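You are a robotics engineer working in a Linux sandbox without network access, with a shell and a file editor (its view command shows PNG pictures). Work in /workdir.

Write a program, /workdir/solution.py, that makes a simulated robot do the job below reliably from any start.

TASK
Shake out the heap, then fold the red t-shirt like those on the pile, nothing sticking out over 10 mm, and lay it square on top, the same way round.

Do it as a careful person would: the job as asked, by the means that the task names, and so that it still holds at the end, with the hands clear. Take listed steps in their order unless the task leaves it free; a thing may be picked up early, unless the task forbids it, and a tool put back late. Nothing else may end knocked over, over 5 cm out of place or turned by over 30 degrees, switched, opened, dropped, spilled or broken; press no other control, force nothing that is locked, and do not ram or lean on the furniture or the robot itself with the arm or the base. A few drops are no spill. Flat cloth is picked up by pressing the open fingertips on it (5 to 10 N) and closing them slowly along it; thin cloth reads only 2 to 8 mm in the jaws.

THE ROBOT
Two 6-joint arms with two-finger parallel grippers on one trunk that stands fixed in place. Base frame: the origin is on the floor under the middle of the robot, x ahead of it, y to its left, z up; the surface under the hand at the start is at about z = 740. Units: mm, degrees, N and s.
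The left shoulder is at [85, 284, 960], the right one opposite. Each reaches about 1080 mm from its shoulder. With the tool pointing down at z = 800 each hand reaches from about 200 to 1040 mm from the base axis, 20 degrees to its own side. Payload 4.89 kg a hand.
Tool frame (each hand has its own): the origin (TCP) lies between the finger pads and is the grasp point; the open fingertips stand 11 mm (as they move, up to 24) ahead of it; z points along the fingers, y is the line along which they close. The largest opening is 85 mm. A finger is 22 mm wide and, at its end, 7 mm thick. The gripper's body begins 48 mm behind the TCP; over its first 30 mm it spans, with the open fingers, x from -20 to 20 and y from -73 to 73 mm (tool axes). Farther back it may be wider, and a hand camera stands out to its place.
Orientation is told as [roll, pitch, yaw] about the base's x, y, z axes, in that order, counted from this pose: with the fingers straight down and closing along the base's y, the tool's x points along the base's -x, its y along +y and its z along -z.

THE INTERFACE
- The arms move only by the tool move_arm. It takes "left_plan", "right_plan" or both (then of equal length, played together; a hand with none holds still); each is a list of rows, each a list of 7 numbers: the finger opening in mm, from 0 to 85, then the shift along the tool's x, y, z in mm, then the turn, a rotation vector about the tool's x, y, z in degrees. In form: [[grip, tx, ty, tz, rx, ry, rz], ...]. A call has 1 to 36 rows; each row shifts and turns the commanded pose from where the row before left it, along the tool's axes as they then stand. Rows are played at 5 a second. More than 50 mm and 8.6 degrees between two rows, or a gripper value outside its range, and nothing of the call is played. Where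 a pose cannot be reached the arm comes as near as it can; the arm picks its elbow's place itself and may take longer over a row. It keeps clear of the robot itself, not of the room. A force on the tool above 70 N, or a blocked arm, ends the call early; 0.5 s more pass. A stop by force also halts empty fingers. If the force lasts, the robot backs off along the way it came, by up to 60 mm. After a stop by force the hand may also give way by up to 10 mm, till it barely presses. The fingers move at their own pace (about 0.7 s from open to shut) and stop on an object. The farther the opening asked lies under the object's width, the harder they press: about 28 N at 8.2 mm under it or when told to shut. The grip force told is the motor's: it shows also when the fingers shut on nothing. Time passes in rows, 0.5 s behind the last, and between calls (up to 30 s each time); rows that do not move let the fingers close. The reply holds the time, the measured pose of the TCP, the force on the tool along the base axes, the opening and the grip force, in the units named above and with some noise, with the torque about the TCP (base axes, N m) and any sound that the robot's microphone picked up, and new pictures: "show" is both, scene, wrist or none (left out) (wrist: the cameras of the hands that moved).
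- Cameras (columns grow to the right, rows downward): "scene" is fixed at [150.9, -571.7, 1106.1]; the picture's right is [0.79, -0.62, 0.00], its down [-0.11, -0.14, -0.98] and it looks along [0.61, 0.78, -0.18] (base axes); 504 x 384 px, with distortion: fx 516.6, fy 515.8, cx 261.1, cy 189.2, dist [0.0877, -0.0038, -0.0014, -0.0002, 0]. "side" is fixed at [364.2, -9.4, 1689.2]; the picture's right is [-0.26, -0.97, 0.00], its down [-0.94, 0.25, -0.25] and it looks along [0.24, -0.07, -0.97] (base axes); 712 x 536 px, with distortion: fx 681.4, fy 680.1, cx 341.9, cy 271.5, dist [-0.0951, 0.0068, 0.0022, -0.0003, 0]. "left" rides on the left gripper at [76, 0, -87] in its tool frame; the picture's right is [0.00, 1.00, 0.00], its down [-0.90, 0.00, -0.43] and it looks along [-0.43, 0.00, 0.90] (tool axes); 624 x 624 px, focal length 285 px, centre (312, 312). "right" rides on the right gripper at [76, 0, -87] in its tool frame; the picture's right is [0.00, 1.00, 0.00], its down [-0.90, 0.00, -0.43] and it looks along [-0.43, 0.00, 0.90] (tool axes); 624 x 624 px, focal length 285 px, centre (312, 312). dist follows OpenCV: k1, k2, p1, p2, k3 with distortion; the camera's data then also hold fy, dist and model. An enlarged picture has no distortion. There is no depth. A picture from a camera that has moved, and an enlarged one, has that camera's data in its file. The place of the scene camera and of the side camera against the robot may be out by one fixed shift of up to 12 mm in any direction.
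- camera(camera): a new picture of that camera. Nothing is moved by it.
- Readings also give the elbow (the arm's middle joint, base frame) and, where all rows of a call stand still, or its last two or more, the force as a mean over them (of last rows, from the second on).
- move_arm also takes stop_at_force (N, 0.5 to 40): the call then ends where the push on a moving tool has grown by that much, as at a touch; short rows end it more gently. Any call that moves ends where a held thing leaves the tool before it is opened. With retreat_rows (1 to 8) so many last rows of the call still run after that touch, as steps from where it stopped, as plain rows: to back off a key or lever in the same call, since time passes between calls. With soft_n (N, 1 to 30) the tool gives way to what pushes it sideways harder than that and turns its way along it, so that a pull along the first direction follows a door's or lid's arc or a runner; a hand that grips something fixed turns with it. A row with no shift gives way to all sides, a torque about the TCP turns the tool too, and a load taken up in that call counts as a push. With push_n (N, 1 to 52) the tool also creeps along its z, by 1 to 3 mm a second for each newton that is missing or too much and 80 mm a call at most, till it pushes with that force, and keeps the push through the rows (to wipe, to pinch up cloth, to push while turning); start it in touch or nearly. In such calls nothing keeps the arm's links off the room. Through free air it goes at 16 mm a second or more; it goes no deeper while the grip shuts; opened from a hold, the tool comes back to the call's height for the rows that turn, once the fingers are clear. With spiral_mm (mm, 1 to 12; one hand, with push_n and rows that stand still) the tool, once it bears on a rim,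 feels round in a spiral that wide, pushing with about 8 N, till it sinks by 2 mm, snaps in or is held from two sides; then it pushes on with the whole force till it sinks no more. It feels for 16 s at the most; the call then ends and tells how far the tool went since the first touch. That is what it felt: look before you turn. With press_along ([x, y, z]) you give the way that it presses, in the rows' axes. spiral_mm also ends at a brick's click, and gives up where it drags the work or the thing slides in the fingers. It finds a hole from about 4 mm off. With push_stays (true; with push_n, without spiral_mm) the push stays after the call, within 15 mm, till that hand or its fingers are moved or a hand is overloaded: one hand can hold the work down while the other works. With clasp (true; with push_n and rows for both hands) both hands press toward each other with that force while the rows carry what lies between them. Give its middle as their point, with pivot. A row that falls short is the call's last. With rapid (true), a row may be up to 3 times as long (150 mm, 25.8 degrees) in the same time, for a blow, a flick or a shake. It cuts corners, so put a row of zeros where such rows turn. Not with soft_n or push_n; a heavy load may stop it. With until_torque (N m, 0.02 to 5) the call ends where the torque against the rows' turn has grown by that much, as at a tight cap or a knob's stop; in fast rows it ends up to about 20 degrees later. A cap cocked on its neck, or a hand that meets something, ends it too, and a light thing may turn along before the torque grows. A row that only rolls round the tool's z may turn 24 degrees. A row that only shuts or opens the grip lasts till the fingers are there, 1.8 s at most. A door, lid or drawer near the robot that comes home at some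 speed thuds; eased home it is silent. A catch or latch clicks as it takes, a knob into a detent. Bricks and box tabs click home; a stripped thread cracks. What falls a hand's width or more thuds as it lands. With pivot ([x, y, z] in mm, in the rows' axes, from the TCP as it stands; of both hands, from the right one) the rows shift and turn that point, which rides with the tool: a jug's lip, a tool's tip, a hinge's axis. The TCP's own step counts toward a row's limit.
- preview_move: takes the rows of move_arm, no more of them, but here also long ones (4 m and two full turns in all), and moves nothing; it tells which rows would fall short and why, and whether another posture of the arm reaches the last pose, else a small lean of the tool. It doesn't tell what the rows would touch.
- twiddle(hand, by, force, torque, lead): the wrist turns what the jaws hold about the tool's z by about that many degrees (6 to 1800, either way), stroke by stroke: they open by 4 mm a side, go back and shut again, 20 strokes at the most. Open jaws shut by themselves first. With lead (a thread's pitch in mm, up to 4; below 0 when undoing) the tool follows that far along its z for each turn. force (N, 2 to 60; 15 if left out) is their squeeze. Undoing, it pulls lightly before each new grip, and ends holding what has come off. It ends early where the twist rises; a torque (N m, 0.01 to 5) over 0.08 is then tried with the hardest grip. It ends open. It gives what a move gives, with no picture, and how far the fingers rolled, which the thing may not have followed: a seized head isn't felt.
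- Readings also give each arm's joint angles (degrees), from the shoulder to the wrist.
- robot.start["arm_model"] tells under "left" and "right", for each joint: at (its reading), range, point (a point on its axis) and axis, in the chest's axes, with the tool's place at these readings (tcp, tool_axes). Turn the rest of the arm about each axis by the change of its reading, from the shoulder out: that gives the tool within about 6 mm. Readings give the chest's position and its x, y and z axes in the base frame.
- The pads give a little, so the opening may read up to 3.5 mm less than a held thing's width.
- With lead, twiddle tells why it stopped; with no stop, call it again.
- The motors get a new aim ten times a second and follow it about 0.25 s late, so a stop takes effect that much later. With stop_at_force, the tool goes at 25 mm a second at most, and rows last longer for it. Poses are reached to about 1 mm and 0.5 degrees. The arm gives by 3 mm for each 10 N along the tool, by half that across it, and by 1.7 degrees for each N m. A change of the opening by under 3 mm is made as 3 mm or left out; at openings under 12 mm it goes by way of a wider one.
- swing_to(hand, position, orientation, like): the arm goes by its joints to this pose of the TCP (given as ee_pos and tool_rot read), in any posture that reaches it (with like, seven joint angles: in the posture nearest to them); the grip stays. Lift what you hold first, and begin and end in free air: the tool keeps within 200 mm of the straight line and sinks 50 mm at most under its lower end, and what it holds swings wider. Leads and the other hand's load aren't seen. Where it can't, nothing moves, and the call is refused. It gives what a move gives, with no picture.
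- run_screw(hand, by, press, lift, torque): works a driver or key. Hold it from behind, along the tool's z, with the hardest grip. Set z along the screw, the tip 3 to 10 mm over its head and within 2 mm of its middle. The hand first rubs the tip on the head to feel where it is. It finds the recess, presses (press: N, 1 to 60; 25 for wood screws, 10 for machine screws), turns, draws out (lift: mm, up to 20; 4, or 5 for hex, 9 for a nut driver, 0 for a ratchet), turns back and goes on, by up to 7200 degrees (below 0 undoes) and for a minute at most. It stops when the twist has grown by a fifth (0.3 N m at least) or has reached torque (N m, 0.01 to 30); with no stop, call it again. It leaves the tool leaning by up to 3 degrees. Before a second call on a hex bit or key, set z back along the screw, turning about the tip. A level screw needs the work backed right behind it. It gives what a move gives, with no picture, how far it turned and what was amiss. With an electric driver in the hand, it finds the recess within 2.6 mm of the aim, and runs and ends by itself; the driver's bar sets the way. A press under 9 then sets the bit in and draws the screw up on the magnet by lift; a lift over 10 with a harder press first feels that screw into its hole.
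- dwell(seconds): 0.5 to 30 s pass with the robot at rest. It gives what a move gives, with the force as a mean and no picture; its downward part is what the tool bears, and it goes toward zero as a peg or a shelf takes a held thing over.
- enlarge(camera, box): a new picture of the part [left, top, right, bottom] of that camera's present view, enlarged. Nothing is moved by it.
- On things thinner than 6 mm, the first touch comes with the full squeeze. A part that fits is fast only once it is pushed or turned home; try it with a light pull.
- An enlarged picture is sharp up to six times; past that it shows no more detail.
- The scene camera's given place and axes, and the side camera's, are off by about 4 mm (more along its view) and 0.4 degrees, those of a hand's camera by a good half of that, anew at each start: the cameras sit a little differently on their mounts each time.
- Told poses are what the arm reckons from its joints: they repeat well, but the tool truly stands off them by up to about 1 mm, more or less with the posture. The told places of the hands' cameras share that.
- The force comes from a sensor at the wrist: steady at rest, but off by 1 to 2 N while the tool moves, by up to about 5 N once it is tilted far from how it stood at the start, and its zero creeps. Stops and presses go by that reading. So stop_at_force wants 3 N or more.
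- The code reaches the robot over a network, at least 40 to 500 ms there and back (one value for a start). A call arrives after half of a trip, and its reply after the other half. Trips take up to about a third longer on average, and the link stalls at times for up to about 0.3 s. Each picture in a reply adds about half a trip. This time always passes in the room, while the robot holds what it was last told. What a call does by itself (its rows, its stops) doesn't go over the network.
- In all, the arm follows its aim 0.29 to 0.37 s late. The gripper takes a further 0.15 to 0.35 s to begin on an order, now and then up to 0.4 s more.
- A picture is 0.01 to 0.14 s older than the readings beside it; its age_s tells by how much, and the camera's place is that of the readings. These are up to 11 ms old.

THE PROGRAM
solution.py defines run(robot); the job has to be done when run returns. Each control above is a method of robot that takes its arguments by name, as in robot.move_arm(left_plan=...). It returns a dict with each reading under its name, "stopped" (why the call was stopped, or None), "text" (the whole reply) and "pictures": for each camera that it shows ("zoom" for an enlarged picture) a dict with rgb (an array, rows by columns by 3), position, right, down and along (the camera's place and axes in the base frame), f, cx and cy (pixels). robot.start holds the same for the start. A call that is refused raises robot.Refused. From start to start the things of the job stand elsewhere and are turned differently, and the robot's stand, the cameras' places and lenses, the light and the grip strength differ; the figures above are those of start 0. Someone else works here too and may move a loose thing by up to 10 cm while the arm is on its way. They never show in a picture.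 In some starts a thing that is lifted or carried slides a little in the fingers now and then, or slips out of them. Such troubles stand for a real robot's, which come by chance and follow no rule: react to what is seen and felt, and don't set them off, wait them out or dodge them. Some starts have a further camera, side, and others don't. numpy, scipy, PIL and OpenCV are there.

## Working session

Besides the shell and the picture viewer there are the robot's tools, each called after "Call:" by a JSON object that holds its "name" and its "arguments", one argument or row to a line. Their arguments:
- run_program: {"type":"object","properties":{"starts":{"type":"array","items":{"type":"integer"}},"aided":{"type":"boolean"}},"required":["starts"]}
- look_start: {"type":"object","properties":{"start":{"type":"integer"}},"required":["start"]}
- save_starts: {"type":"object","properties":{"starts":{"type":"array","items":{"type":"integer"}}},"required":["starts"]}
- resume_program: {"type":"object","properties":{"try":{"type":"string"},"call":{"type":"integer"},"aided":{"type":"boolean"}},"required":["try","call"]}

Start 0 reads:
t: 0.0
left_ee_pos: [523.4, 369.1, 1046.8]
left_tool_rot: [0.0, 0.0, 0.0]
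left_force: [0.0, 0.0, 0.0]
left_ft_torque: [0.0, 0.0, 0.0]
left_width: 85.3
left_finger_force: 0.0
left_joint angles: [-10.5, -4.6, 0.0, 108.6, 104.0, 90.0, -10.5]
left_elbow: [28.0, 407.1, 1384.2]
right_ee_pos: [626.8, -230.7, 1095.2]
right_tool_rot: [0.0, 0.0, 0.0]
right_force: [0.0, 0.0, 0.0]
right_ft_torque: [0.0, 0.0, 0.0]
right_width: 85.3
right_finger_force: 0.2
right_joint angles: [5.5, 12.5, 0.0, 83.0, 95.5, 90.0, 5.5]
right_elbow: [150.9, -403.9, 1374.9]
chest position: [-0.0, -0.1, 959.9]
chest axes: [[1.0, 0.0, 0.0], [0.0, 1.0, 0.0], [0.0, 0.0, 1.0]]
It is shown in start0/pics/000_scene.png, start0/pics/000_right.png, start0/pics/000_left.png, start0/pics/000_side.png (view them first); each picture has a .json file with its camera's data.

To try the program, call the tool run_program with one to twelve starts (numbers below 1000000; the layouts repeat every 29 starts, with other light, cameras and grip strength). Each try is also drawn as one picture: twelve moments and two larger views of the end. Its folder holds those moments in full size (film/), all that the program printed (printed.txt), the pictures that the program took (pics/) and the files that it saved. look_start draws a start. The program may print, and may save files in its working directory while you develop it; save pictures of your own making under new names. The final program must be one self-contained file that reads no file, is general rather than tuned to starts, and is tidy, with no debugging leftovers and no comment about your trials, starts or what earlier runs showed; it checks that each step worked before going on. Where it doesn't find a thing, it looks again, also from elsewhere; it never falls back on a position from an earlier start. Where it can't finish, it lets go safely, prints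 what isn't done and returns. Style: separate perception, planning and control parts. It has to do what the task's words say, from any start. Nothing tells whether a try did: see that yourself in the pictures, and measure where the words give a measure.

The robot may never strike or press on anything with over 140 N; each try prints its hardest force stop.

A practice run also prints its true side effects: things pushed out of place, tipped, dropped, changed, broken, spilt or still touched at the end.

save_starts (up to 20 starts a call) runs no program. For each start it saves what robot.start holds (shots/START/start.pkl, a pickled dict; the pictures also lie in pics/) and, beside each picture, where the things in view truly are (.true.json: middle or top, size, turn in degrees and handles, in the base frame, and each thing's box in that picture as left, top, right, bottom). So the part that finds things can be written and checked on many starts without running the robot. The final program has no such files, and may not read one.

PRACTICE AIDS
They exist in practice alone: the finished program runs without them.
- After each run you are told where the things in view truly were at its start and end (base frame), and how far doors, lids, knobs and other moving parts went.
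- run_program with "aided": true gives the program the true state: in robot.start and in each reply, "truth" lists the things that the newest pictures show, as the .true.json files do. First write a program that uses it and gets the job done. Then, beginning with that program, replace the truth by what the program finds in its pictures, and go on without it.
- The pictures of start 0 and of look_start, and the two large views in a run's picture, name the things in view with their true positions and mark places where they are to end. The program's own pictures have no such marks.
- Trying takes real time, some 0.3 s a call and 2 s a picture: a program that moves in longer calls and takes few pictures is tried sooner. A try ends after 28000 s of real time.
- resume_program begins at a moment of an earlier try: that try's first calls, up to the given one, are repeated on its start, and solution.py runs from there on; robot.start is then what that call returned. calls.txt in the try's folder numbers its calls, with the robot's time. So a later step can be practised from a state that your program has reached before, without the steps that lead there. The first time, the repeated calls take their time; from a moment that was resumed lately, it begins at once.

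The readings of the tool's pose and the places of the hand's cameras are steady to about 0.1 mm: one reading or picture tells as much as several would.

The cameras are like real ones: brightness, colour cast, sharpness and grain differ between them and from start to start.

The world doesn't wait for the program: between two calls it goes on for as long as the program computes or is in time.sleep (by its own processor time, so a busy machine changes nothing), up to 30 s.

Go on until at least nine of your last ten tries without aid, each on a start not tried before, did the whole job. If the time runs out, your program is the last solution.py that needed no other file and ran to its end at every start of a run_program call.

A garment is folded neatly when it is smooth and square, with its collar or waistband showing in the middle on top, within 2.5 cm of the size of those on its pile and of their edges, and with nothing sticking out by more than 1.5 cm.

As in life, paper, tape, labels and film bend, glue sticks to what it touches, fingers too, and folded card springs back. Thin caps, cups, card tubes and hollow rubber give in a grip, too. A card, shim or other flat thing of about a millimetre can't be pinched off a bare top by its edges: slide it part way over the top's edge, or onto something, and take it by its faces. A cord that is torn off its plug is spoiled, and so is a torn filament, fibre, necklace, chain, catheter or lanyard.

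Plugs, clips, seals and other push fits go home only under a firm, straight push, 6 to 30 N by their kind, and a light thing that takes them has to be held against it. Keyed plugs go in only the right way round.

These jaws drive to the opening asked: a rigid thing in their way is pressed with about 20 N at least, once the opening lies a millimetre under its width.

```bash
cd /workdir; ls -laR . | head -50; cat start0/pics/*.json; nproc; free -g; python3 -c "import numpy, scipy, cv2, PIL; print(numpy.__version__, scipy.__version__, cv2.__version__, PIL.__version__)"; python3 --version; pip list 2>/dev/null
```

```text
.:
total 16
drwxr-xr-x  4 agent agent 4096 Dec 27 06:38 .
drwxr-xr-x 22 root  root  4096 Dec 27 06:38 ..
drwxr-xr-x  2 agent agent 4096 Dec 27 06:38 pics
drwxr-xr-x  3 agent agent 4096 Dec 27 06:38 start0

./pics:
total 8
drwxr-xr-x 2 agent agent 4096 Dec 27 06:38 .
drwxr-xr-x 4 agent agent 4096 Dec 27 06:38 ..

./start0:
total 12
drwxr-xr-x 3 agent agent 4096 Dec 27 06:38 .
drwxr-xr-x 4 agent agent 4096 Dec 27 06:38 ..
drwxr-xr-x 2 agent agent 4096 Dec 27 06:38 pics

./start0/pics:
total 1760
drwxr-xr-x 2 agent agent   4096 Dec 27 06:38 .
drwxr-xr-x 3 agent agent   4096 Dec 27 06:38 ..
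-rw-r--r-- 1 agent agent    194 Jan  1  1970 000_left.json
-rw-r--r-- 1 agent agent 428451 Jan  1  1970 000_left.png
-rw-r--r-- 1 agent agent    194 Jan  1  1970 000_right.json
-rw-r--r-- 1 agent agent 501329 Jan  1  1970 000_right.png
-rw-r--r-- 1 agent agent    277 Jan  1  1970 000_scene.json
-rw-r--r-- 1 agent agent 294615 Jan  1  1970 000_scene.png
-rw-r--r-- 1 agent agent    273 Jan  1  1970 000_side.json
-rw-r--r-- 1 agent agent 548632 Jan  1  1970 000_side.png
{"position": [447.8, 369.3, 1134.2], "right": [-0.0014, 1.0, -0.0005], "down": [0.9021, 0.0014, 0.4314], "along": [0.4315, 0.0001, -0.9021], "f": 285.2, "cx": 312.0, "cy": 312.0, "age_s": 0.026}{"position": [549.8, -230.6, 1181.3], "right": [-0.0016, 1.0, 0.0001], "down": [0.9021, 0.0013, 0.4314], "along": [0.4314, 0.0008, -0.9021], "f": 285.2, "cx": 312.0, "cy": 312.0, "age_s": 0.039}{"position": [150.9, -571.7, 1106.1], "right": [0.7882, -0.6154, 0.0], "down": [-0.1107, -0.1418, -0.9837], "along": [0.6054, 0.7753, -0.1799], "f": 516.6, "cx": 261.1, "cy": 189.2, "fy": 515.8, "dist": [0.0877, -0.0038, -0.0014, -0.0002, 0], "model": "radial", "age_s": 0.074}{"position": [364.2, -9.4, 1689.2], "right": [-0.2576, -0.9663, 0.0], "down": [-0.935, 0.2492, -0.2522], "along": [0.2437, -0.065, -0.9677], "f": 681.4, "cx": 341.9, "cy": 271.5, "fy": 680.1, "dist": [-0.0951, 0.0068, 0.0022, -0.0003, 0], "model": "radial", "age_s": 0.101}2
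               total        used        free      shared  buff/cache   available
Mem:               3           0           3           0           0           3
Swap:              0           0           0
2.3.5 1.16.1 4.12.0 12.3.0
Python 3.13.15
```

View /workdir/start0/pics/000_scene.png

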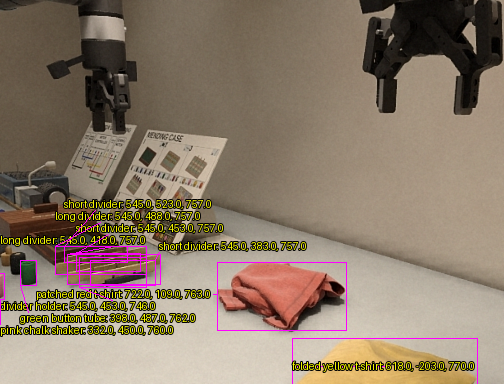

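View /workdir/start0/pics/000_side.png

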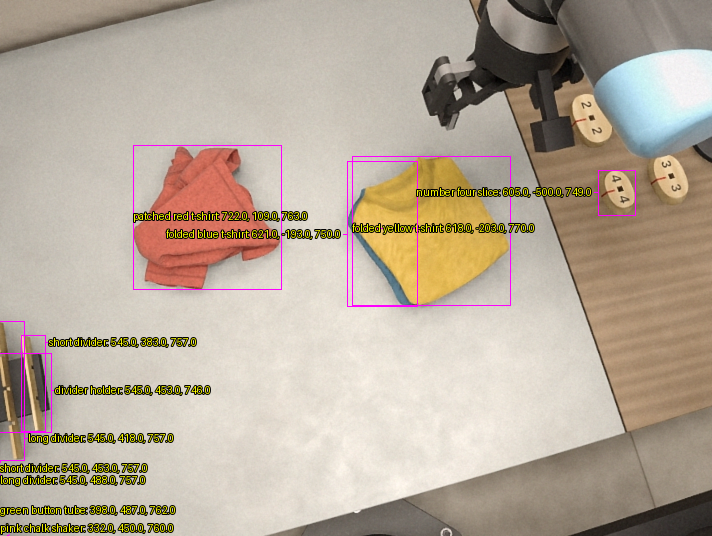

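View /workdir/start0/pics/000_left.png

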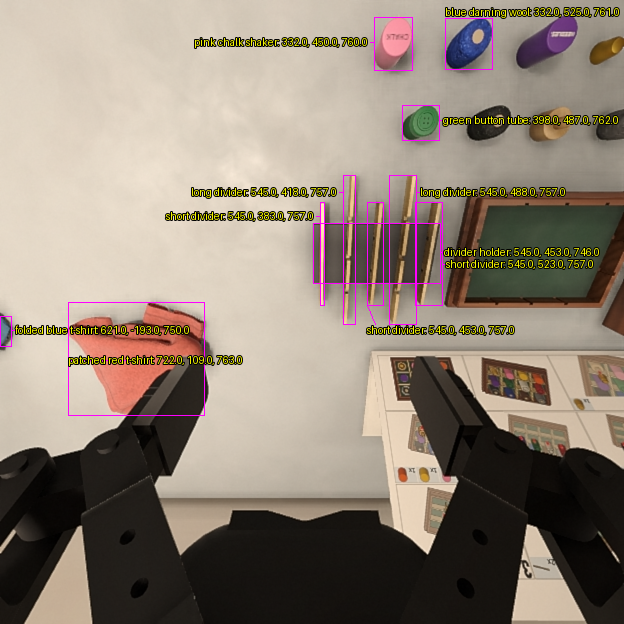

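View /workdir/start0/pics/000_right.png

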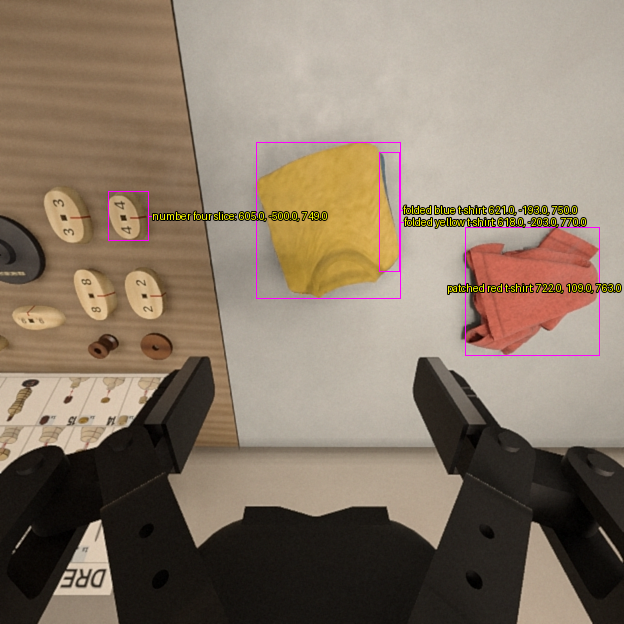

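Call:
{"name": "save_starts", "arguments": {
  "starts": [0,1,2,3,4,5,6,7,8,9,10,11,12,13,14]
}}

```text
shots/0: start.pkl, pics/000_scene.true.json, pics/000_right.true.json, pics/000_left.true.json, pics/000_side.true.json
shots/1: start.pkl, pics/000_scene.true.json, pics/000_right.true.json, pics/000_left.true.json, pics/000_side.true.json
shots/2: start.pkl, pics/000_scene.true.json, pics/000_right.true.json, pics/000_left.true.json, pics/000_side.true.json
shots/3: start.pkl, pics/000_scene.true.json, pics/000_right.true.json, pics/000_left.true.json, pics/000_side.true.json
shots/4: start.pkl, pics/000_scene.true.json, pics/000_right.true.json, pics/000_left.true.json, pics/000_side.true.json
shots/5: start.pkl, pics/000_scene.true.json, pics/000_right.true.json, pics/000_left.true.json, pics/000_side.true.json
shots/6: start.pkl, pics/000_scene.true.json, pics/000_right.true.json, pics/000_left.true.json, pics/000_side.true.json
shots/7: start.pkl, pics/000_scene.true.json, pics/000_right.true.json, pics/000_left.true.json, pics/000_side.true.json
shots/8: start.pkl, pics/000_scene.true.json, pics/000_right.true.json, pics/000_left.true.json, pics/000_side.true.json
shots/9: start.pkl, pics/000_scene.true.json, pics/000_right.true.json, pics/000_left.true.json, pics/000_side.true.json
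shots/10: start.pkl, pics/000_scene.true.json, pics/000_right.true.json, pics/000_left.true.json, pics/000_side.true.json
shots/11: start.pkl, pics/000_scene.true.json, pics/000_right.true.json, pics/000_left.true.json, pics/000_side.true.json
shots/12: start.pkl, pics/000_scene.true.json, pics/000_right.true.json, pics/000_left.true.json, pics/000_side.true.json
shots/13: start.pkl, pics/000_scene.true.json, pics/000_right.true.json, pics/000_left.true.json, pics/000_side.true.json
shots/14: start.pkl, pics/000_scene.true.json, pics/000_right.true.json, pics/000_left.true.json, pics/000_side.true.json
```

```bash
cd /workdir; ls shots/0 shots/0/pics; cat shots/0/pics/000_side.true.json; echo; python3 -c "
import pickle
s=pickle.load(open('shots/0/start.pkl','rb'))
for k,v in s.items():
    if k=='pictures':
        for c,p in v.items(): print(c,{kk:(vv.shape if hasattr(vv,'shape') and vv.ndim>1 else vv) for kk,vv in p.items()})
    else: print(k,':',v)
"
```

```text
shots/0:
pics
start.pkl

shots/0/pics:
000_left.json
000_left.png
000_left.true.json
000_right.json
000_right.png
000_right.true.json
000_scene.json
000_scene.png
000_scene.true.json
000_side.json
000_side.png
000_side.true.json
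{"time_s": 0.0, "things": [{"name": "patched red t-shirt", "centre": [722.0, 109.0, 763.0], "corners": [[646.0, 19.0, 744.0], [805.0, 31.0, 763.0], [838.0, 118.0, 753.0], [649.0, 205.0, 745.0]], "top_z": 800.0, "own_corners": [[643.0, 63.0, 742.0], [728.0, 29.0, 755.0], [802.0, 42.0, 751.0], [658.0, 195.0, 741.0]], "lies_open": 0.24, "neck": [835.0, 109.0, 755.0], "box": [133, 145, 281, 289]}, {"name": "short divider", "centre": [545.0, 383.0, 757.0], "size": [133.0, 4.0, 22.0], "yaw": -180.0, "tilt": 0, "foot_top_z": [746.0, 768.0], "box": [21, 335, 45, 431]}, {"name": "long divider", "centre": [545.0, 418.0, 757.0], "size": [193.0, 4.0, 22.0], "yaw": -180.0, "tilt": 0, "foot_top_z": [746.0, 768.0], "box": [-7, 321, 24, 460]}, {"name": "short divider", "centre": [545.0, 453.0, 757.0], "size": [133.0, 4.0, 22.0], "yaw": -180.0, "tilt": 0, "foot_top_z": [746.0, 768.0], "box": [-27, 348, -4, 444]}, {"name": "divider holder", "centre": [545.0, 453.0, 746.0], "size": [164.0, 80.0, 12.0], "yaw": -90.0, "tilt": 0, "foot_top_z": [740.0, 752.0], "box": [-36, 353, 51, 432]}, {"name": "long divider", "centre": [545.0, 488.0, 757.0], "size": [193.0, 4.0, 22.0], "yaw": -180.0, "tilt": 0, "foot_top_z": [746.0, 768.0], "box": [-35, 409, -25, 472]}, {"name": "folded yellow t-shirt", "centre": [618.0, -203.0, 770.0], "size": [180.0, 199.0, 20.0], "yaw": -73.0, "tilt": 0, "foot_top_z": [760.0, 781.0], "box": [352, 156, 510, 305]}, {"name": "short divider", "centre": [545.0, 523.0, 757.0], "size": [133.0, 4.0, 22.0], "yaw": -180.0, "tilt": 0, "foot_top_z": [746.0, 768.0]}, {"name": "green button tube", "centre": [398.0, 487.0, 762.0], "size": [27.0, 27.0, 44.0], "yaw": -90.0, "tilt": 0, "foot_top_z": [740.0, 784.0], "box": [-33, 497, -8, 521]}, {"name": "folded blue t-shirt", "centre": [621.0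, -193.0, 750.0], "size": [180.0, 199.0, 20.0], "yaw": -76.0, "tilt": 0, "foot_top_z": [737.0, 762.0], "box": [347, 161, 417, 306]}, {"name": "pink chalk shaker", "centre": [332.0, 450.0, 760.0], "size": [28.0, 28.0, 41.0], "yaw": -90.0, "tilt": 0, "foot_top_z": [740.0, 781.0], "box": [-8, 539, 26, 556]}, {"name": "blue darning wool", "centre": [332.0, 525.0, 761.0], "size": [29.0, 28.0, 42.0], "yaw": -90.0, "tilt": 0, "foot_top_z": [740.0, 782.0]}, {"name": "number four slice", "centre": [605.0, -500.0, 749.0], "size": [70.0, 47.0, 17.0], "yaw": -180.0, "tilt": 0, "foot_top_z": [740.0, 757.0], "box": [598, 170, 635, 215]}]}
stopped : None
text : t: 0.0
left_ee_pos: [523.4, 369.1, 1046.8]
left_tool_rot: [0.0, 0.0, 0.0]
left_force: [0.0, 0.0, 0.0]
left_ft_torque: [0.0, 0.0, 0.0]
left_width: 85.3
left_finger_force: 0.0
left_joint angles: [-10.5, -4.6, 0.0, 108.6, 104.0, 90.0, -10.5]
left_elbow: [28.0, 407.1, 1384.2]
right_ee_pos: [626.8, -230.7, 1095.2]
right_tool_rot: [0.0, 0.0, 0.0]
right_force: [0.0, 0.0, 0.0]
right_ft_torque: [0.0, 0.0, 0.0]
right_width: 85.3
right_finger_force: 0.2
right_joint angles: [5.5, 12.5, 0.0, 83.0, 95.5, 90.0, 5.5]
right_elbow: [150.9, -403.9, 1374.9]
chest position: [-0.0, -0.1, 959.9]
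chest axes: [[1.0, 0.0, 0.0], [0.0, 1.0, 0.0], [0.0, 0.0, 1.0]]
t : 0.0
left_ee_pos : [523.4, 369.1, 1046.8]
left_tool_rot : [0.0, 0.0, 0.0]
left_force : [0.0, 0.0, 0.0]
left_ft_torque : [0.0, 0.0, 0.0]
left_width : 85.3
left_finger_force : 0.0
left_joint angles : [-10.5, -4.6, 0.0, 108.6, 104.0, 90.0, -10.5]
left_elbow : [28.0, 407.1, 1384.2]
right_ee_pos : [626.8, -230.7, 1095.2]
right_tool_rot : [0.0, 0.0, 0.0]
right_force : [0.0, 0.0, 0.0]
right_ft_torque : [0.0, 0.0, 0.0]
right_width : 85.3
right_finger_force : 0.2
right_joint angles : [5.5, 12.5, 0.0, 83.0, 95.5, 90.0, 5.5]
right_elbow : [150.9, -403.9, 1374.9]
chest position : [-0.0, -0.1, 959.9]
chest axes : [[1.0, 0.0, 0.0], [0.0, 1.0, 0.0], [0.0, 0.0, 1.0]]
scene {'position': array([ 150.9, -571.7, 1106.1]), 'right': array([ 0.7882, -0.6154,  0.    ]), 'down': array([-0.1107, -0.1418, -0.9837]), 'along': array([ 0.6054,  0.7753, -0.1799]), 'f': 516.6, 'cx': 261.1, 'cy': 189.2, 'fy': 515.8, 'dist': array([ 0.0877, -0.0038, -0.0014, -0.0002,  0.    ]), 'model': 'radial', 'age_s': 0.074, 'rgb': (384, 504, 3)}
right {'position': array([ 549.8, -230.6, 1181.3]), 'right': array([-1.6e-03,  1.0e+00,  1.0e-04]), 'down': array([0.9021, 0.0013, 0.4314]), 'along': array([ 4.314e-01,  8.000e-04, -9.021e-01]), 'f': 285.2, 'cx': 312.0, 'cy': 312.0, 'age_s': 0.039, 'rgb': (624, 624, 3)}
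left {'position': array([ 447.8,  369.3, 1134.2]), 'right': array([-1.4e-03,  1.0e+00, -5.0e-04]), 'down': array([0.9021, 0.0014, 0.4314]), 'along': array([ 4.315e-01,  1.000e-04, -9.021e-01]), 'f': 285.2, 'cx': 312.0, 'cy': 312.0, 'age_s': 0.026, 'rgb': (624, 624, 3)}
side {'position': array([ 364.2,   -9.4, 1689.2]), 'right': array([-0.2576, -0.9663,  0.    ]), 'down': array([-0.935 ,  0.2492, -0.2522]), 'along': array([ 0.2437, -0.065 , -0.9677]), 'f': 681.4, 'cx': 341.9, 'cy': 271.5, 'fy': 680.1, 'dist': array([-0.0951,  0.0068,  0.0022, -0.0003,  0.    ]), 'model': 'radial', 'age_s': 0.101, 'rgb': (536, 712, 3)}
arm_model : {'left': {'at': [-10.47, -4.58, 0.0, 108.6, 104.03, 89.97, -10.47], 'range': [[-170.0, 170.0], [-95.0, 112.0], [0.0, 0.0], [2.0, 164.0], [-66.0, 273.0], [-170.0, 170.0], [-175.0, 175.0]], 'point': [[60.0, 420.0, 0.0], [85.1, 284.3, 0.0], [85.1, 284.3, 0.0], [27.9, 406.9, 423.6], [401.9, 476.0, 328.7], [425.0, 351.1, 328.7], [523.3, 369.3, 228.7]], 'axis': [[0.0, 0.0, -1.0], [-0.1816, 0.9834, 0.0], [0.0, 0.0, 0.0], [-0.1816, 0.9834, 0.0], [0.1816, -0.9834, 0.0], [0.9834, 0.1816, 0.0003], [-0.0004, 0.0005, 1.0]], 'slides': [False, False, False, False, False, False, False], 'tcp': [523.4, 369.2, 86.7], 'tool_axes': [[-1.0, 0.0001, -0.0004], [0.0001, 1.0, -0.0005], [0.0004, -0.0005, -1.0]]}, 'right': {'at': [5.51, 12.51, 0.0, 83.01, 95.53, 90.0, 5.49], 'range': [[-170.0, 170.0], [-95.0, 112.0], [0.0, 0.0], [2.0, 164.0], [-66.0, 273.0], [-170.0, 170.0], [-175.0, 175.0]], 'point': [[60.0, -420.0, 0.0], [46.7, -282.6, 0.0], [46.7, -282.6, 0.0], [151.0, -404.2, 414.9], [539.4, -366.7, 377.2], [527.2, -240.3, 377.2], [626.7, -230.7, 277.2]], 'axis': [[0.0, 0.0, 1.0], [-0.0961, 0.9954, 0.0], [0.0, 0.0, 0.0], [-0.0961, 0.9954, 0.0], [0.0961, -0.9954, 0.0],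 [-0.9954, -0.0961, -0.0002], [0.0002, 0.0, -1.0]], 'slides': [False, False, False, False, False, False, False], 'tcp': [626.7, -230.7, 135.2], 'tool_axes': [[-1.0, -0.0005, -0.0002], [-0.0005, 1.0, 0.0], [0.0002, 0.0, -1.0]]}}
```

Call:
{"name": "save_starts", "arguments": {
  "starts": [15,16,17,18,19,20,21,22,23,24,25,26,27,28]
}}

```text
shots/15: start.pkl, pics/000_scene.true.json, pics/000_right.true.json, pics/000_left.true.json, pics/000_side.true.json
shots/16: start.pkl, pics/000_scene.true.json, pics/000_right.true.json, pics/000_left.true.json, pics/000_side.true.json
shots/17: start.pkl, pics/000_scene.true.json, pics/000_right.true.json, pics/000_left.true.json, pics/000_side.true.json
shots/18: start.pkl, pics/000_scene.true.json, pics/000_right.true.json, pics/000_left.true.json, pics/000_side.true.json
shots/19: start.pkl, pics/000_scene.true.json, pics/000_right.true.json, pics/000_left.true.json, pics/000_side.true.json
shots/20: start.pkl, pics/000_scene.true.json, pics/000_right.true.json, pics/000_left.true.json, pics/000_side.true.json
shots/21: start.pkl, pics/000_scene.true.json, pics/000_right.true.json, pics/000_left.true.json, pics/000_side.true.json
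shots/22: start.pkl, pics/000_scene.true.json, pics/000_right.true.json, pics/000_left.true.json, pics/000_side.true.json
shots/23: start.pkl, pics/000_scene.true.json, pics/000_right.true.json, pics/000_left.true.json, pics/000_side.true.json
shots/24: start.pkl, pics/000_scene.true.json, pics/000_right.true.json, pics/000_left.true.json, pics/000_side.true.json
shots/25: start.pkl, pics/000_scene.true.json, pics/000_right.true.json, pics/000_left.true.json, pics/000_side.true.json
shots/26: start.pkl, pics/000_scene.true.json, pics/000_right.true.json, pics/000_left.true.json, pics/000_side.true.json
shots/27: start.pkl, pics/000_scene.true.json, pics/000_right.true.json, pics/000_left.true.json, pics/000_side.true.json
shots/28: start.pkl, pics/000_scene.true.json, pics/000_right.true.json, pics/000_left.true.json, pics/000_side.true.json
```

```bash
cd /workdir; mkdir -p dev; cat > dev/ov.py <<'E'
import pickle,json,numpy as np,cv2,glob
for s in range(29):
    st=pickle.load(open(f'shots/{s}/start.pkl','rb'))
    th={}
    for f in glob.glob(f'shots/{s}/pics/*.true.json'):
        for t in json.load(open(f))['things']: th[t['name']]=t
    print(s,list(st['pictures']),'L',st['left_ee_pos'],st['left_tool_rot'],'R',st['right_ee_pos'],st['right_tool_rot'],st['chest position'], 'side',st['pictures']['side']['position'] if 'side' in st['pictures'] else None)
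    for n,t in th.items():
        if 'shirt' in n: print('    ',n,t['centre'],t.get('size'),t.get('yaw'),t.get('foot_top_z'),t.get('top_z'),t.get('lies_open'))
for k,cam in enumerate(['side','scene']):
  for part in range(2):
    ims=[]
    for s in range(part*15,part*15+15):
        try:
            st=pickle.load(open(f'shots/{s}/start.pkl','rb'))
            im=cv2.resize(st['pictures'][cam]['rgb'],(400,300),interpolation=cv2.INTER_AREA)[...,::-1].copy()
        except Exception as e: im=np.zeros((300,400,3),np.uint8)
        cv2.putText(im,str(s),(5,25),0,0.9,(255,0,255),2); ims.append(im)
    ims.append(np.zeros_like(ims[0]))
    cv2.imwrite(f'dev/ov_{cam}{part}.png',np.vstack([np.hstack(ims[i*4:i*4+4]) for i in range(4)]))
E
python3 dev/ov.py
```

```text
0 ['scene', 'right', 'left', 'side'] L [523.4, 369.1, 1046.8] [0.0, 0.0, 0.0] R [626.8, -230.7, 1095.2] [0.0, 0.0, 0.0] [-0.0, -0.1, 959.9] side [ 364.2   -9.4 1689.2]
     patched red t-shirt [722.0, 109.0, 763.0] None None None 800.0 0.24
     folded yellow t-shirt [618.0, -203.0, 770.0] [180.0, 199.0, 20.0] -73.0 [760.0, 781.0] None None
     folded blue t-shirt [621.0, -193.0, 750.0] [180.0, 199.0, 20.0] -76.0 [737.0, 762.0] None None
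1 ['scene', 'right', 'left', 'side'] L [629.6, 427.5, 1060.1] [0.0, 0.0, 0.0] R [545.3, -128.9, 1095.9] [0.1, -0.1, 0.0] [0.0, 0.1, 960.3] side [ 339.7  196.3 1651.8]
     patched red t-shirt [745.0, 161.0, 763.0] None None None 800.0 0.24
     folded yellow t-shirt [814.0, -159.0, 770.0] [180.0, 199.0, 20.0] -65.0 [760.0, 781.0] None None
     folded blue t-shirt [815.0, -149.0, 750.0] [180.0, 199.0, 20.0] -68.0 [737.0, 762.0] None None
2 ['scene', 'right', 'left', 'side'] L [649.3, 263.6, 1100.5] [0.0, 0.0, 0.0] R [586.3, -323.3, 1101.8] [0.0, 0.0, 0.1] [-0.1, -0.1, 960.1] side [ 309.6   87.8 1683.8]
     patched red t-shirt [677.0, -40.0, 763.0] None None None 800.0 0.24
     folded yellow t-shirt [793.0, -260.0, 770.0] [180.0, 199.0, 20.0] -117.0 [760.0, 781.0] None None
     folded blue t-shirt [795.0, -258.0, 750.0] [180.0, 199.0, 20.0] -120.0 [737.0, 762.0] None None
3 ['scene', 'right', 'left', 'side'] L [548.6, 113.9, 1075.1] [0.0, 0.0, 0.1] R [492.8, -392.6, 1071.0] [-0.1, -0.1, 0.0] [0.1, -0.0, 960.2] side [ 918.5 -210.5 1669.8]
     patched red t-shirt [847.0, -238.0, 763.0] None None None 800.0 0.24
     folded yellow t-shirt [738.0, -488.0, 770.0] [180.0, 199.0, 20.0] -126.0 [760.0, 781.0] None None
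     folded blue t-shirt [739.0, -484.0, 750.0] [180.0, 199.0, 20.0] -128.0 [737.0, 762.0] None None
4 ['scene', 'right', 'left', 'side'] L [592.4, 177.1, 1055.2] [0.0, 0.0, 0.0] R [719.9, -322.9, 995.3] [-0.1, -0.1, 0.1] [-0.0, 0.2, 960.1] side [ 319.3  109.6 1634.5]
     patched red t-shirt [653.0, 1.0, 763.0] None None None 800.0 0.24
     folded yellow t-shirt [566.0, -255.0, 770.0] [180.0, 199.0, 20.0] -125.0 [760.0, 781.0] None None
     folded blue t-shirt [567.0, -251.0, 750.0] [180.0, 199.0, 20.0] -128.0 [737.0, 762.0] None None
5 ['scene', 'right', 'left', 'side'] L [472.1, 45.6, 1102.9] [0.0, 0.0, 0.0] R [566.6, -354.9, 1003.5] [0.0, 0.0, 0.0] [-0.1, 0.0, 960.0] side [ 393.3 -198.1 1630.4]
     patched red t-shirt [682.0, -199.0, 763.0] None None None 800.0 0.24
     folded yellow t-shirt [817.0, -389.0, 770.0] [180.0, 199.0, 20.0] -78.0 [760.0, 781.0] None None
     folded blue t-shirt [821.0, -379.0, 750.0] [180.0, 199.0, 20.0] -81.0 [737.0, 762.0] None None
6 ['scene', 'right', 'left', 'side'] L [628.6, 241.2, 1101.8] [0.0, 0.0, 0.1] R [679.4, -330.1, 1005.5] [0.0, 0.0, 0.1] [0.1, -0.2, 960.0] side [ 380.5 -145.7 1651.4]
     patched red t-shirt [777.0, -67.0, 763.0] None None None 800.0 0.24
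     folded yellow t-shirt [699.0, -337.0, 770.0] [180.0, 199.0, 20.0] -102.0 [760.0, 781.0] None None
     folded blue t-shirt [703.0, -333.0, 750.0] [180.0, 199.0, 20.0] -104.0 [737.0, 762.0] None None
7 ['scene', 'right', 'left', 'side'] L [590.0, 254.5, 998.7] [0.0, 0.0, 0.0] R [525.1, -195.8, 1071.0] [0.1, 0.0, 0.0] [0.0, -0.0, 960.1] side [ 337.8  -57.8 1596.7]
     patched red t-shirt [717.0, -62.0, 763.0] None None None 800.0 0.24
     folded yellow t-shirt [769.0, -291.0, 770.0] [180.0, 199.0, 20.0] -59.0 [760.0, 781.0] None None
     folded blue t-shirt [770.0, -284.0, 750.0] [180.0, 199.0, 20.0] -62.0 [737.0, 762.0] None None
8 ['scene', 'right', 'left', 'side'] L [562.0, 243.5, 1014.9] [0.0, 0.0, 0.0] R [541.0, -146.7, 1100.0] [0.0, 0.0, 0.0] [-0.1, -0.0, 960.1] side [ 492.2  -67.4 1623.4]
     patched red t-shirt [634.0, 61.0, 763.0] None None None 800.0 0.24
     folded yellow t-shirt [660.0, -244.0, 770.0] [180.0, 199.0, 20.0] -94.0 [760.0, 781.0] None None
     folded blue t-shirt [666.0, -240.0, 750.0] [180.0, 199.0, 20.0] -96.0 [737.0, 762.0] None None
9 ['scene', 'right', 'left', 'side'] L [548.2, 396.5, 1069.2] [0.0, 0.0, 0.1] R [559.9, -27.2, 1094.4] [0.0, 0.0, 0.0] [-0.0, 0.1, 959.9] side [ 297.2  236.2 1590.9]
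     patched red t-shirt [677.0, 174.0, 763.0] None None None 800.0 0.24
     folded yellow t-shirt [617.0, -132.0, 770.0] [180.0, 199.0, 20.0] -73.0 [760.0, 781.0] None None
     folded blue t-shirt [620.0, -122.0, 750.0] [180.0, 199.0, 20.0] -76.0 [737.0, 762.0] None None
10 ['scene', 'right', 'left', 'side'] L [541.4, 144.8, 994.0] [0.0, 0.0, 0.0] R [566.0, -394.1, 1029.6] [-0.1, 0.0, 0.1] [-0.1, 0.1, 960.1] side [ 627.2 -195.7 1654. ]
     patched red t-shirt [609.0, -108.0, 763.0] None None None 800.0 0.24
     folded yellow t-shirt [714.0, -298.0, 770.0] [180.0, 199.0, 20.0] -88.0 [760.0, 781.0] None None
     folded blue t-shirt [720.0, -292.0, 750.0] [180.0, 199.0, 20.0] -91.0 [737.0, 762.0] None None
11 ['scene', 'right', 'left', 'side'] L [521.6, 204.8, 1100.5] [0.0, 0.0, 0.0] R [538.4, -312.3, 1044.2] [0.0, -0.1, 0.0] [-0.2, 0.1, 960.1] side [ 330.5  -35.  1653.1]
     patched red t-shirt [586.0, 11.0, 763.0] None None None 800.0 0.24
     folded yellow t-shirt [650.0, -308.0, 770.0] [180.0, 199.0, 20.0] -79.0 [760.0, 781.0] None None
     folded blue t-shirt [655.0, -298.0, 750.0] [180.0, 199.0, 20.0] -82.0 [737.0, 762.0] None None
12 ['scene', 'right', 'left', 'side'] L [634.6, 158.8, 1065.1] [0.0, 0.1, 0.0] R [647.9, -345.0, 1020.9] [0.0, 0.0, 0.1] [0.1, -0.0, 960.1] side [ 232.6 -154.3 1634.2]
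     patched red t-shirt [606.0, -90.0, 763.0] None None None 800.0 0.24
     folded yellow t-shirt [602.0, -345.0, 770.0] [180.0, 199.0, 20.0] -61.0 [760.0, 781.0] None None
     folded blue t-shirt [603.0, -338.0, 750.0] [180.0, 199.0, 20.0] -63.0 [737.0, 762.0] None None
13 ['scene', 'right', 'left', 'side'] L [553.5, 283.5, 1091.6] [0.0, 0.0, 0.0] R [535.6, -166.1, 1041.0] [0.0, 0.0, -0.1] [0.1, -0.1, 960.2] side [ 739.1    6.1 1631.2]
     patched red t-shirt [723.0, 85.0, 763.0] None None None 800.0 0.24
     folded yellow t-shirt [610.0, -224.0, 770.0] [180.0, 199.0, 20.0] -85.0 [760.0, 781.0] None None
     folded blue t-shirt [616.0, -217.0, 750.0] [180.0, 199.0, 20.0] -88.0 [737.0, 762.0] None None
14 ['scene', 'right', 'left', 'side'] L [573.1, 163.2, 1081.9] [0.0, 0.0, 0.1] R [574.8, -299.4, 996.8] [0.0, 0.0, 0.0] [0.1, -0.1, 959.9] side [ 284.8  109.3 1604. ]
     patched red t-shirt [634.0, -43.0, 763.0] None None None 800.0 0.24
     folded yellow t-shirt [754.0, -336.0, 770.0] [180.0, 199.0, 20.0] -61.0 [760.0, 781.0] None None
     folded blue t-shirt [755.0, -328.0, 750.0] [180.0, 199.0, 20.0] -63.0 [737.0, 762.0] None None
15 ['scene', 'right', 'left', 'side'] L [635.0, 262.3, 1076.9] [0.0, 0.0, 0.1] R [652.3, -363.0, 1005.1] [-0.2, -0.1, 0.1] [0.1, 0.1, 959.9] side [ 299.8   84.2 2040.4]
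     patched red t-shirt [700.0, -64.0, 763.0] None None None 800.0 0.24
     folded yellow t-shirt [789.0, -280.0, 770.0] [180.0, 199.0, 20.0] -124.0 [760.0, 781.0] None None
     folded blue t-shirt [790.0, -276.0, 750.0] [180.0, 199.0, 20.0] -126.0 [737.0, 762.0] None None
16 ['scene', 'right', 'left', 'side'] L [541.2, 145.1, 1033.5] [0.0, -0.1, 0.0] R [662.9, -371.7, 1043.6] [-0.1, 0.0, 0.1] [-0.1, 0.1, 959.9] side [ 828.6 -107.2 1663.8]
     patched red t-shirt [789.0, -52.0, 763.0] None None None 800.0 0.24
     folded yellow t-shirt [709.0, -271.0, 770.0] [180.0, 199.0, 20.0] -91.0 [760.0, 781.0] None None
     folded blue t-shirt [715.0, -266.0, 750.0] [180.0, 199.0, 20.0] -93.0 [737.0, 762.0] None None
17 ['scene', 'right', 'left', 'side'] L [640.0, 467.2, 1046.9] [0.0, 0.0, 0.0] R [539.3, -152.3, 1047.7] [0.0, -0.1, 0.1] [-0.2, -0.1, 960.1] side [ 753.5  138.1 1691.1]
     patched red t-shirt [731.0, 107.0, 763.0] None None None 800.0 0.24
     folded yellow t-shirt [765.0, -111.0, 770.0] [180.0, 199.0, 20.0] -80.0 [760.0, 781.0] None None
     folded blue t-shirt [769.0, -101.0, 750.0] [180.0, 199.0, 20.0] -82.0 [737.0, 762.0] None None
18 ['scene', 'right', 'left', 'side'] L [515.6, 219.7, 1073.6] [0.0, 0.0, 0.0] R [524.1, -199.2, 1053.6] [0.0, 0.0, 0.0] [0.0, 0.0, 960.0] side [ 704.6  -26.4 1588.1]
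     patched red t-shirt [600.0, -18.0, 763.0] None None None 800.0 0.24
     folded yellow t-shirt [684.0, -238.0, 770.0] [180.0, 199.0, 20.0] -101.0 [760.0, 781.0] None None
     folded blue t-shirt [688.0, -234.0, 750.0] [180.0, 199.0, 20.0] -104.0 [737.0, 762.0] None None
19 ['scene', 'right', 'left', 'side'] L [607.7, 357.6, 1062.6] [0.0, 0.0, -0.1] R [539.4, -153.5, 1051.8] [0.0, 0.0, 0.0] [-0.0, 0.1, 960.1] side [ 255.9  140.6 1627.8]
     patched red t-shirt [670.0, 78.0, 763.0] None None None 800.0 0.24
     folded yellow t-shirt [729.0, -192.0, 770.0] [180.0, 199.0, 20.0] -111.0 [760.0, 781.0] None None
     folded blue t-shirt [732.0, -189.0, 750.0] [180.0, 199.0, 20.0] -114.0 [737.0, 762.0] None None
20 ['scene', 'right', 'left', 'side'] L [603.4, 257.7, 1011.6] [0.0, 0.0, 0.0] R [529.1, -187.7, 1070.6] [0.0, 0.0, -0.1] [0.1, 0.1, 960.0] side [ 145.7   49.3 1902.3]
     patched red t-shirt [703.0, 7.0, 763.0] None None None 800.0 0.24
     folded yellow t-shirt [783.0, -251.0, 770.0] [180.0, 199.0, 20.0] -87.0 [760.0, 781.0] None None
     folded blue t-shirt [789.0, -246.0, 750.0] [180.0, 199.0, 20.0] -90.0 [737.0, 762.0] None None
21 ['scene', 'right', 'left', 'side'] L [654.2, 377.3, 1029.3] [0.0, 0.0, 0.0] R [606.8, -126.4, 1061.0] [0.0, 0.0, 0.0] [-0.0, -0.0, 960.0] side [ 3.1620e+02 -1.3000e+00  1.6252e+03]
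     patched red t-shirt [659.0, 38.0, 763.0] None None None 800.0 0.24
     folded yellow t-shirt [597.0, -225.0, 770.0] [180.0, 199.0, 20.0] -102.0 [760.0, 781.0] None None
     folded blue t-shirt [601.0, -222.0, 750.0] [180.0, 199.0, 20.0] -104.0 [737.0, 762.0] None None
22 ['scene', 'right', 'left', 'side'] L [569.3, 439.4, 1039.0] [0.0, 0.0, 0.0] R [618.1, -177.2, 1020.0] [0.1, 0.1, 0.1] [-0.0, -0.2, 960.0] side [ 312.8   66.2 1681.6]
     patched red t-shirt [667.0, 97.0, 763.0] None None None 800.0 0.24
     folded yellow t-shirt [542.0, -186.0, 770.0] [180.0, 199.0, 20.0] -72.0 [760.0, 781.0] None None
     folded blue t-shirt [545.0, -176.0, 750.0] [180.0, 199.0, 20.0] -75.0 [737.0, 762.0] None None
23 ['scene', 'right', 'left', 'side'] L [523.0, 201.8, 1072.8] [0.0, 0.0, 0.0] R [524.4, -197.3, 1067.6] [0.0, 0.0, 0.0] [0.2, -0.1, 960.2] side [ 901.7   12.8 1903.7]
     patched red t-shirt [689.0, -12.0, 763.0] None None None 800.0 0.23
     folded yellow t-shirt [589.0, -250.0, 770.0] [180.0, 199.0, 20.0] -67.0 [760.0, 781.0] None None
     folded blue t-shirt [591.0, -239.0, 750.0] [180.0, 199.0, 20.0] -70.0 [737.0, 762.0] None None
24 ['scene', 'right', 'left', 'side'] L [550.7, 105.6, 1065.8] [0.0, 0.0, 0.0] R [515.4, -361.7, 1020.5] [0.0, 0.0, -0.1] [-0.2, -0.1, 960.0] side [ 748.  -201.7 1595.5]
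     patched red t-shirt [630.0, -126.0, 763.0] None None None 800.0 0.24
     folded yellow t-shirt [607.0, -323.0, 770.0] [180.0, 199.0, 20.0] -93.0 [760.0, 781.0] None None
     folded blue t-shirt [613.0, -318.0, 750.0] [180.0, 199.0, 20.0] -95.0 [737.0, 762.0] None None
25 ['scene', 'right', 'left', 'side'] L [578.7, 277.8, 1070.4] [-0.1, 0.0, 0.0] R [627.9, -236.7, 1082.0] [0.0, 0.0, 0.0] [-0.0, 0.1, 959.8] side [ 921.7  -42.1 1607. ]
     patched red t-shirt [761.0, 12.0, 763.0] None None None 800.0 0.24
     folded yellow t-shirt [644.0, -246.0, 770.0] [180.0, 199.0, 20.0] -127.0 [760.0, 781.0] None None
     folded blue t-shirt [645.0, -243.0, 750.0] [180.0, 199.0, 20.0] -130.0 [737.0, 762.0] None None
26 ['scene', 'right', 'left', 'side'] L [613.5, 242.8, 1004.5] [0.0, 0.0, 0.0] R [528.9, -184.8, 1098.2] [0.0, 0.0, 0.0] [-0.1, -0.0, 960.0] side [ 931.8   55.4 1609. ]
     patched red t-shirt [791.0, -71.0, 763.0] None None None 800.0 0.24
     folded yellow t-shirt [805.0, -303.0, 770.0] [180.0, 199.0, 20.0] -121.0 [760.0, 781.0] None None
27 ['scene', 'right', 'left', 'side'] L [652.5, 272.1, 1036.9] [0.0, 0.0, 0.0] R [655.1, -336.7, 1069.6] [0.0, 0.0, 0.0] [-0.1, -0.0, 959.8] side [ 480.   -43.6 1708.1]
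     patched red t-shirt [707.0, -58.0, 763.0] None None None 800.0 0.24
     folded yellow t-shirt [727.0, -259.0, 770.0] [180.0, 199.0, 20.0] -95.0 [760.0, 781.0] None None
     folded blue t-shirt [732.0, -255.0, 750.0] [180.0, 199.0, 20.0] -97.0 [737.0, 762.0] None None
28 ['scene', 'right', 'left', 'side'] L [552.3, 95.3, 1061.8] [0.0, 0.0, 0.0] R [499.2, -254.7, 1033.9] [0.0, 0.1, 0.0] [-0.1, -0.2, 960.0] side [ 843.7  -68.3 1579. ]
     patched red t-shirt [761.0, -69.0, 763.0] None None None 800.0 0.24
     folded yellow t-shirt [757.0, -364.0, 770.0] [180.0, 199.0, 20.0] -91.0 [760.0, 781.0] None None
     folded blue t-shirt [762.0, -359.0, 750.0] [180.0, 199.0, 20.0] -93.0 [737.0, 762.0] None None
```

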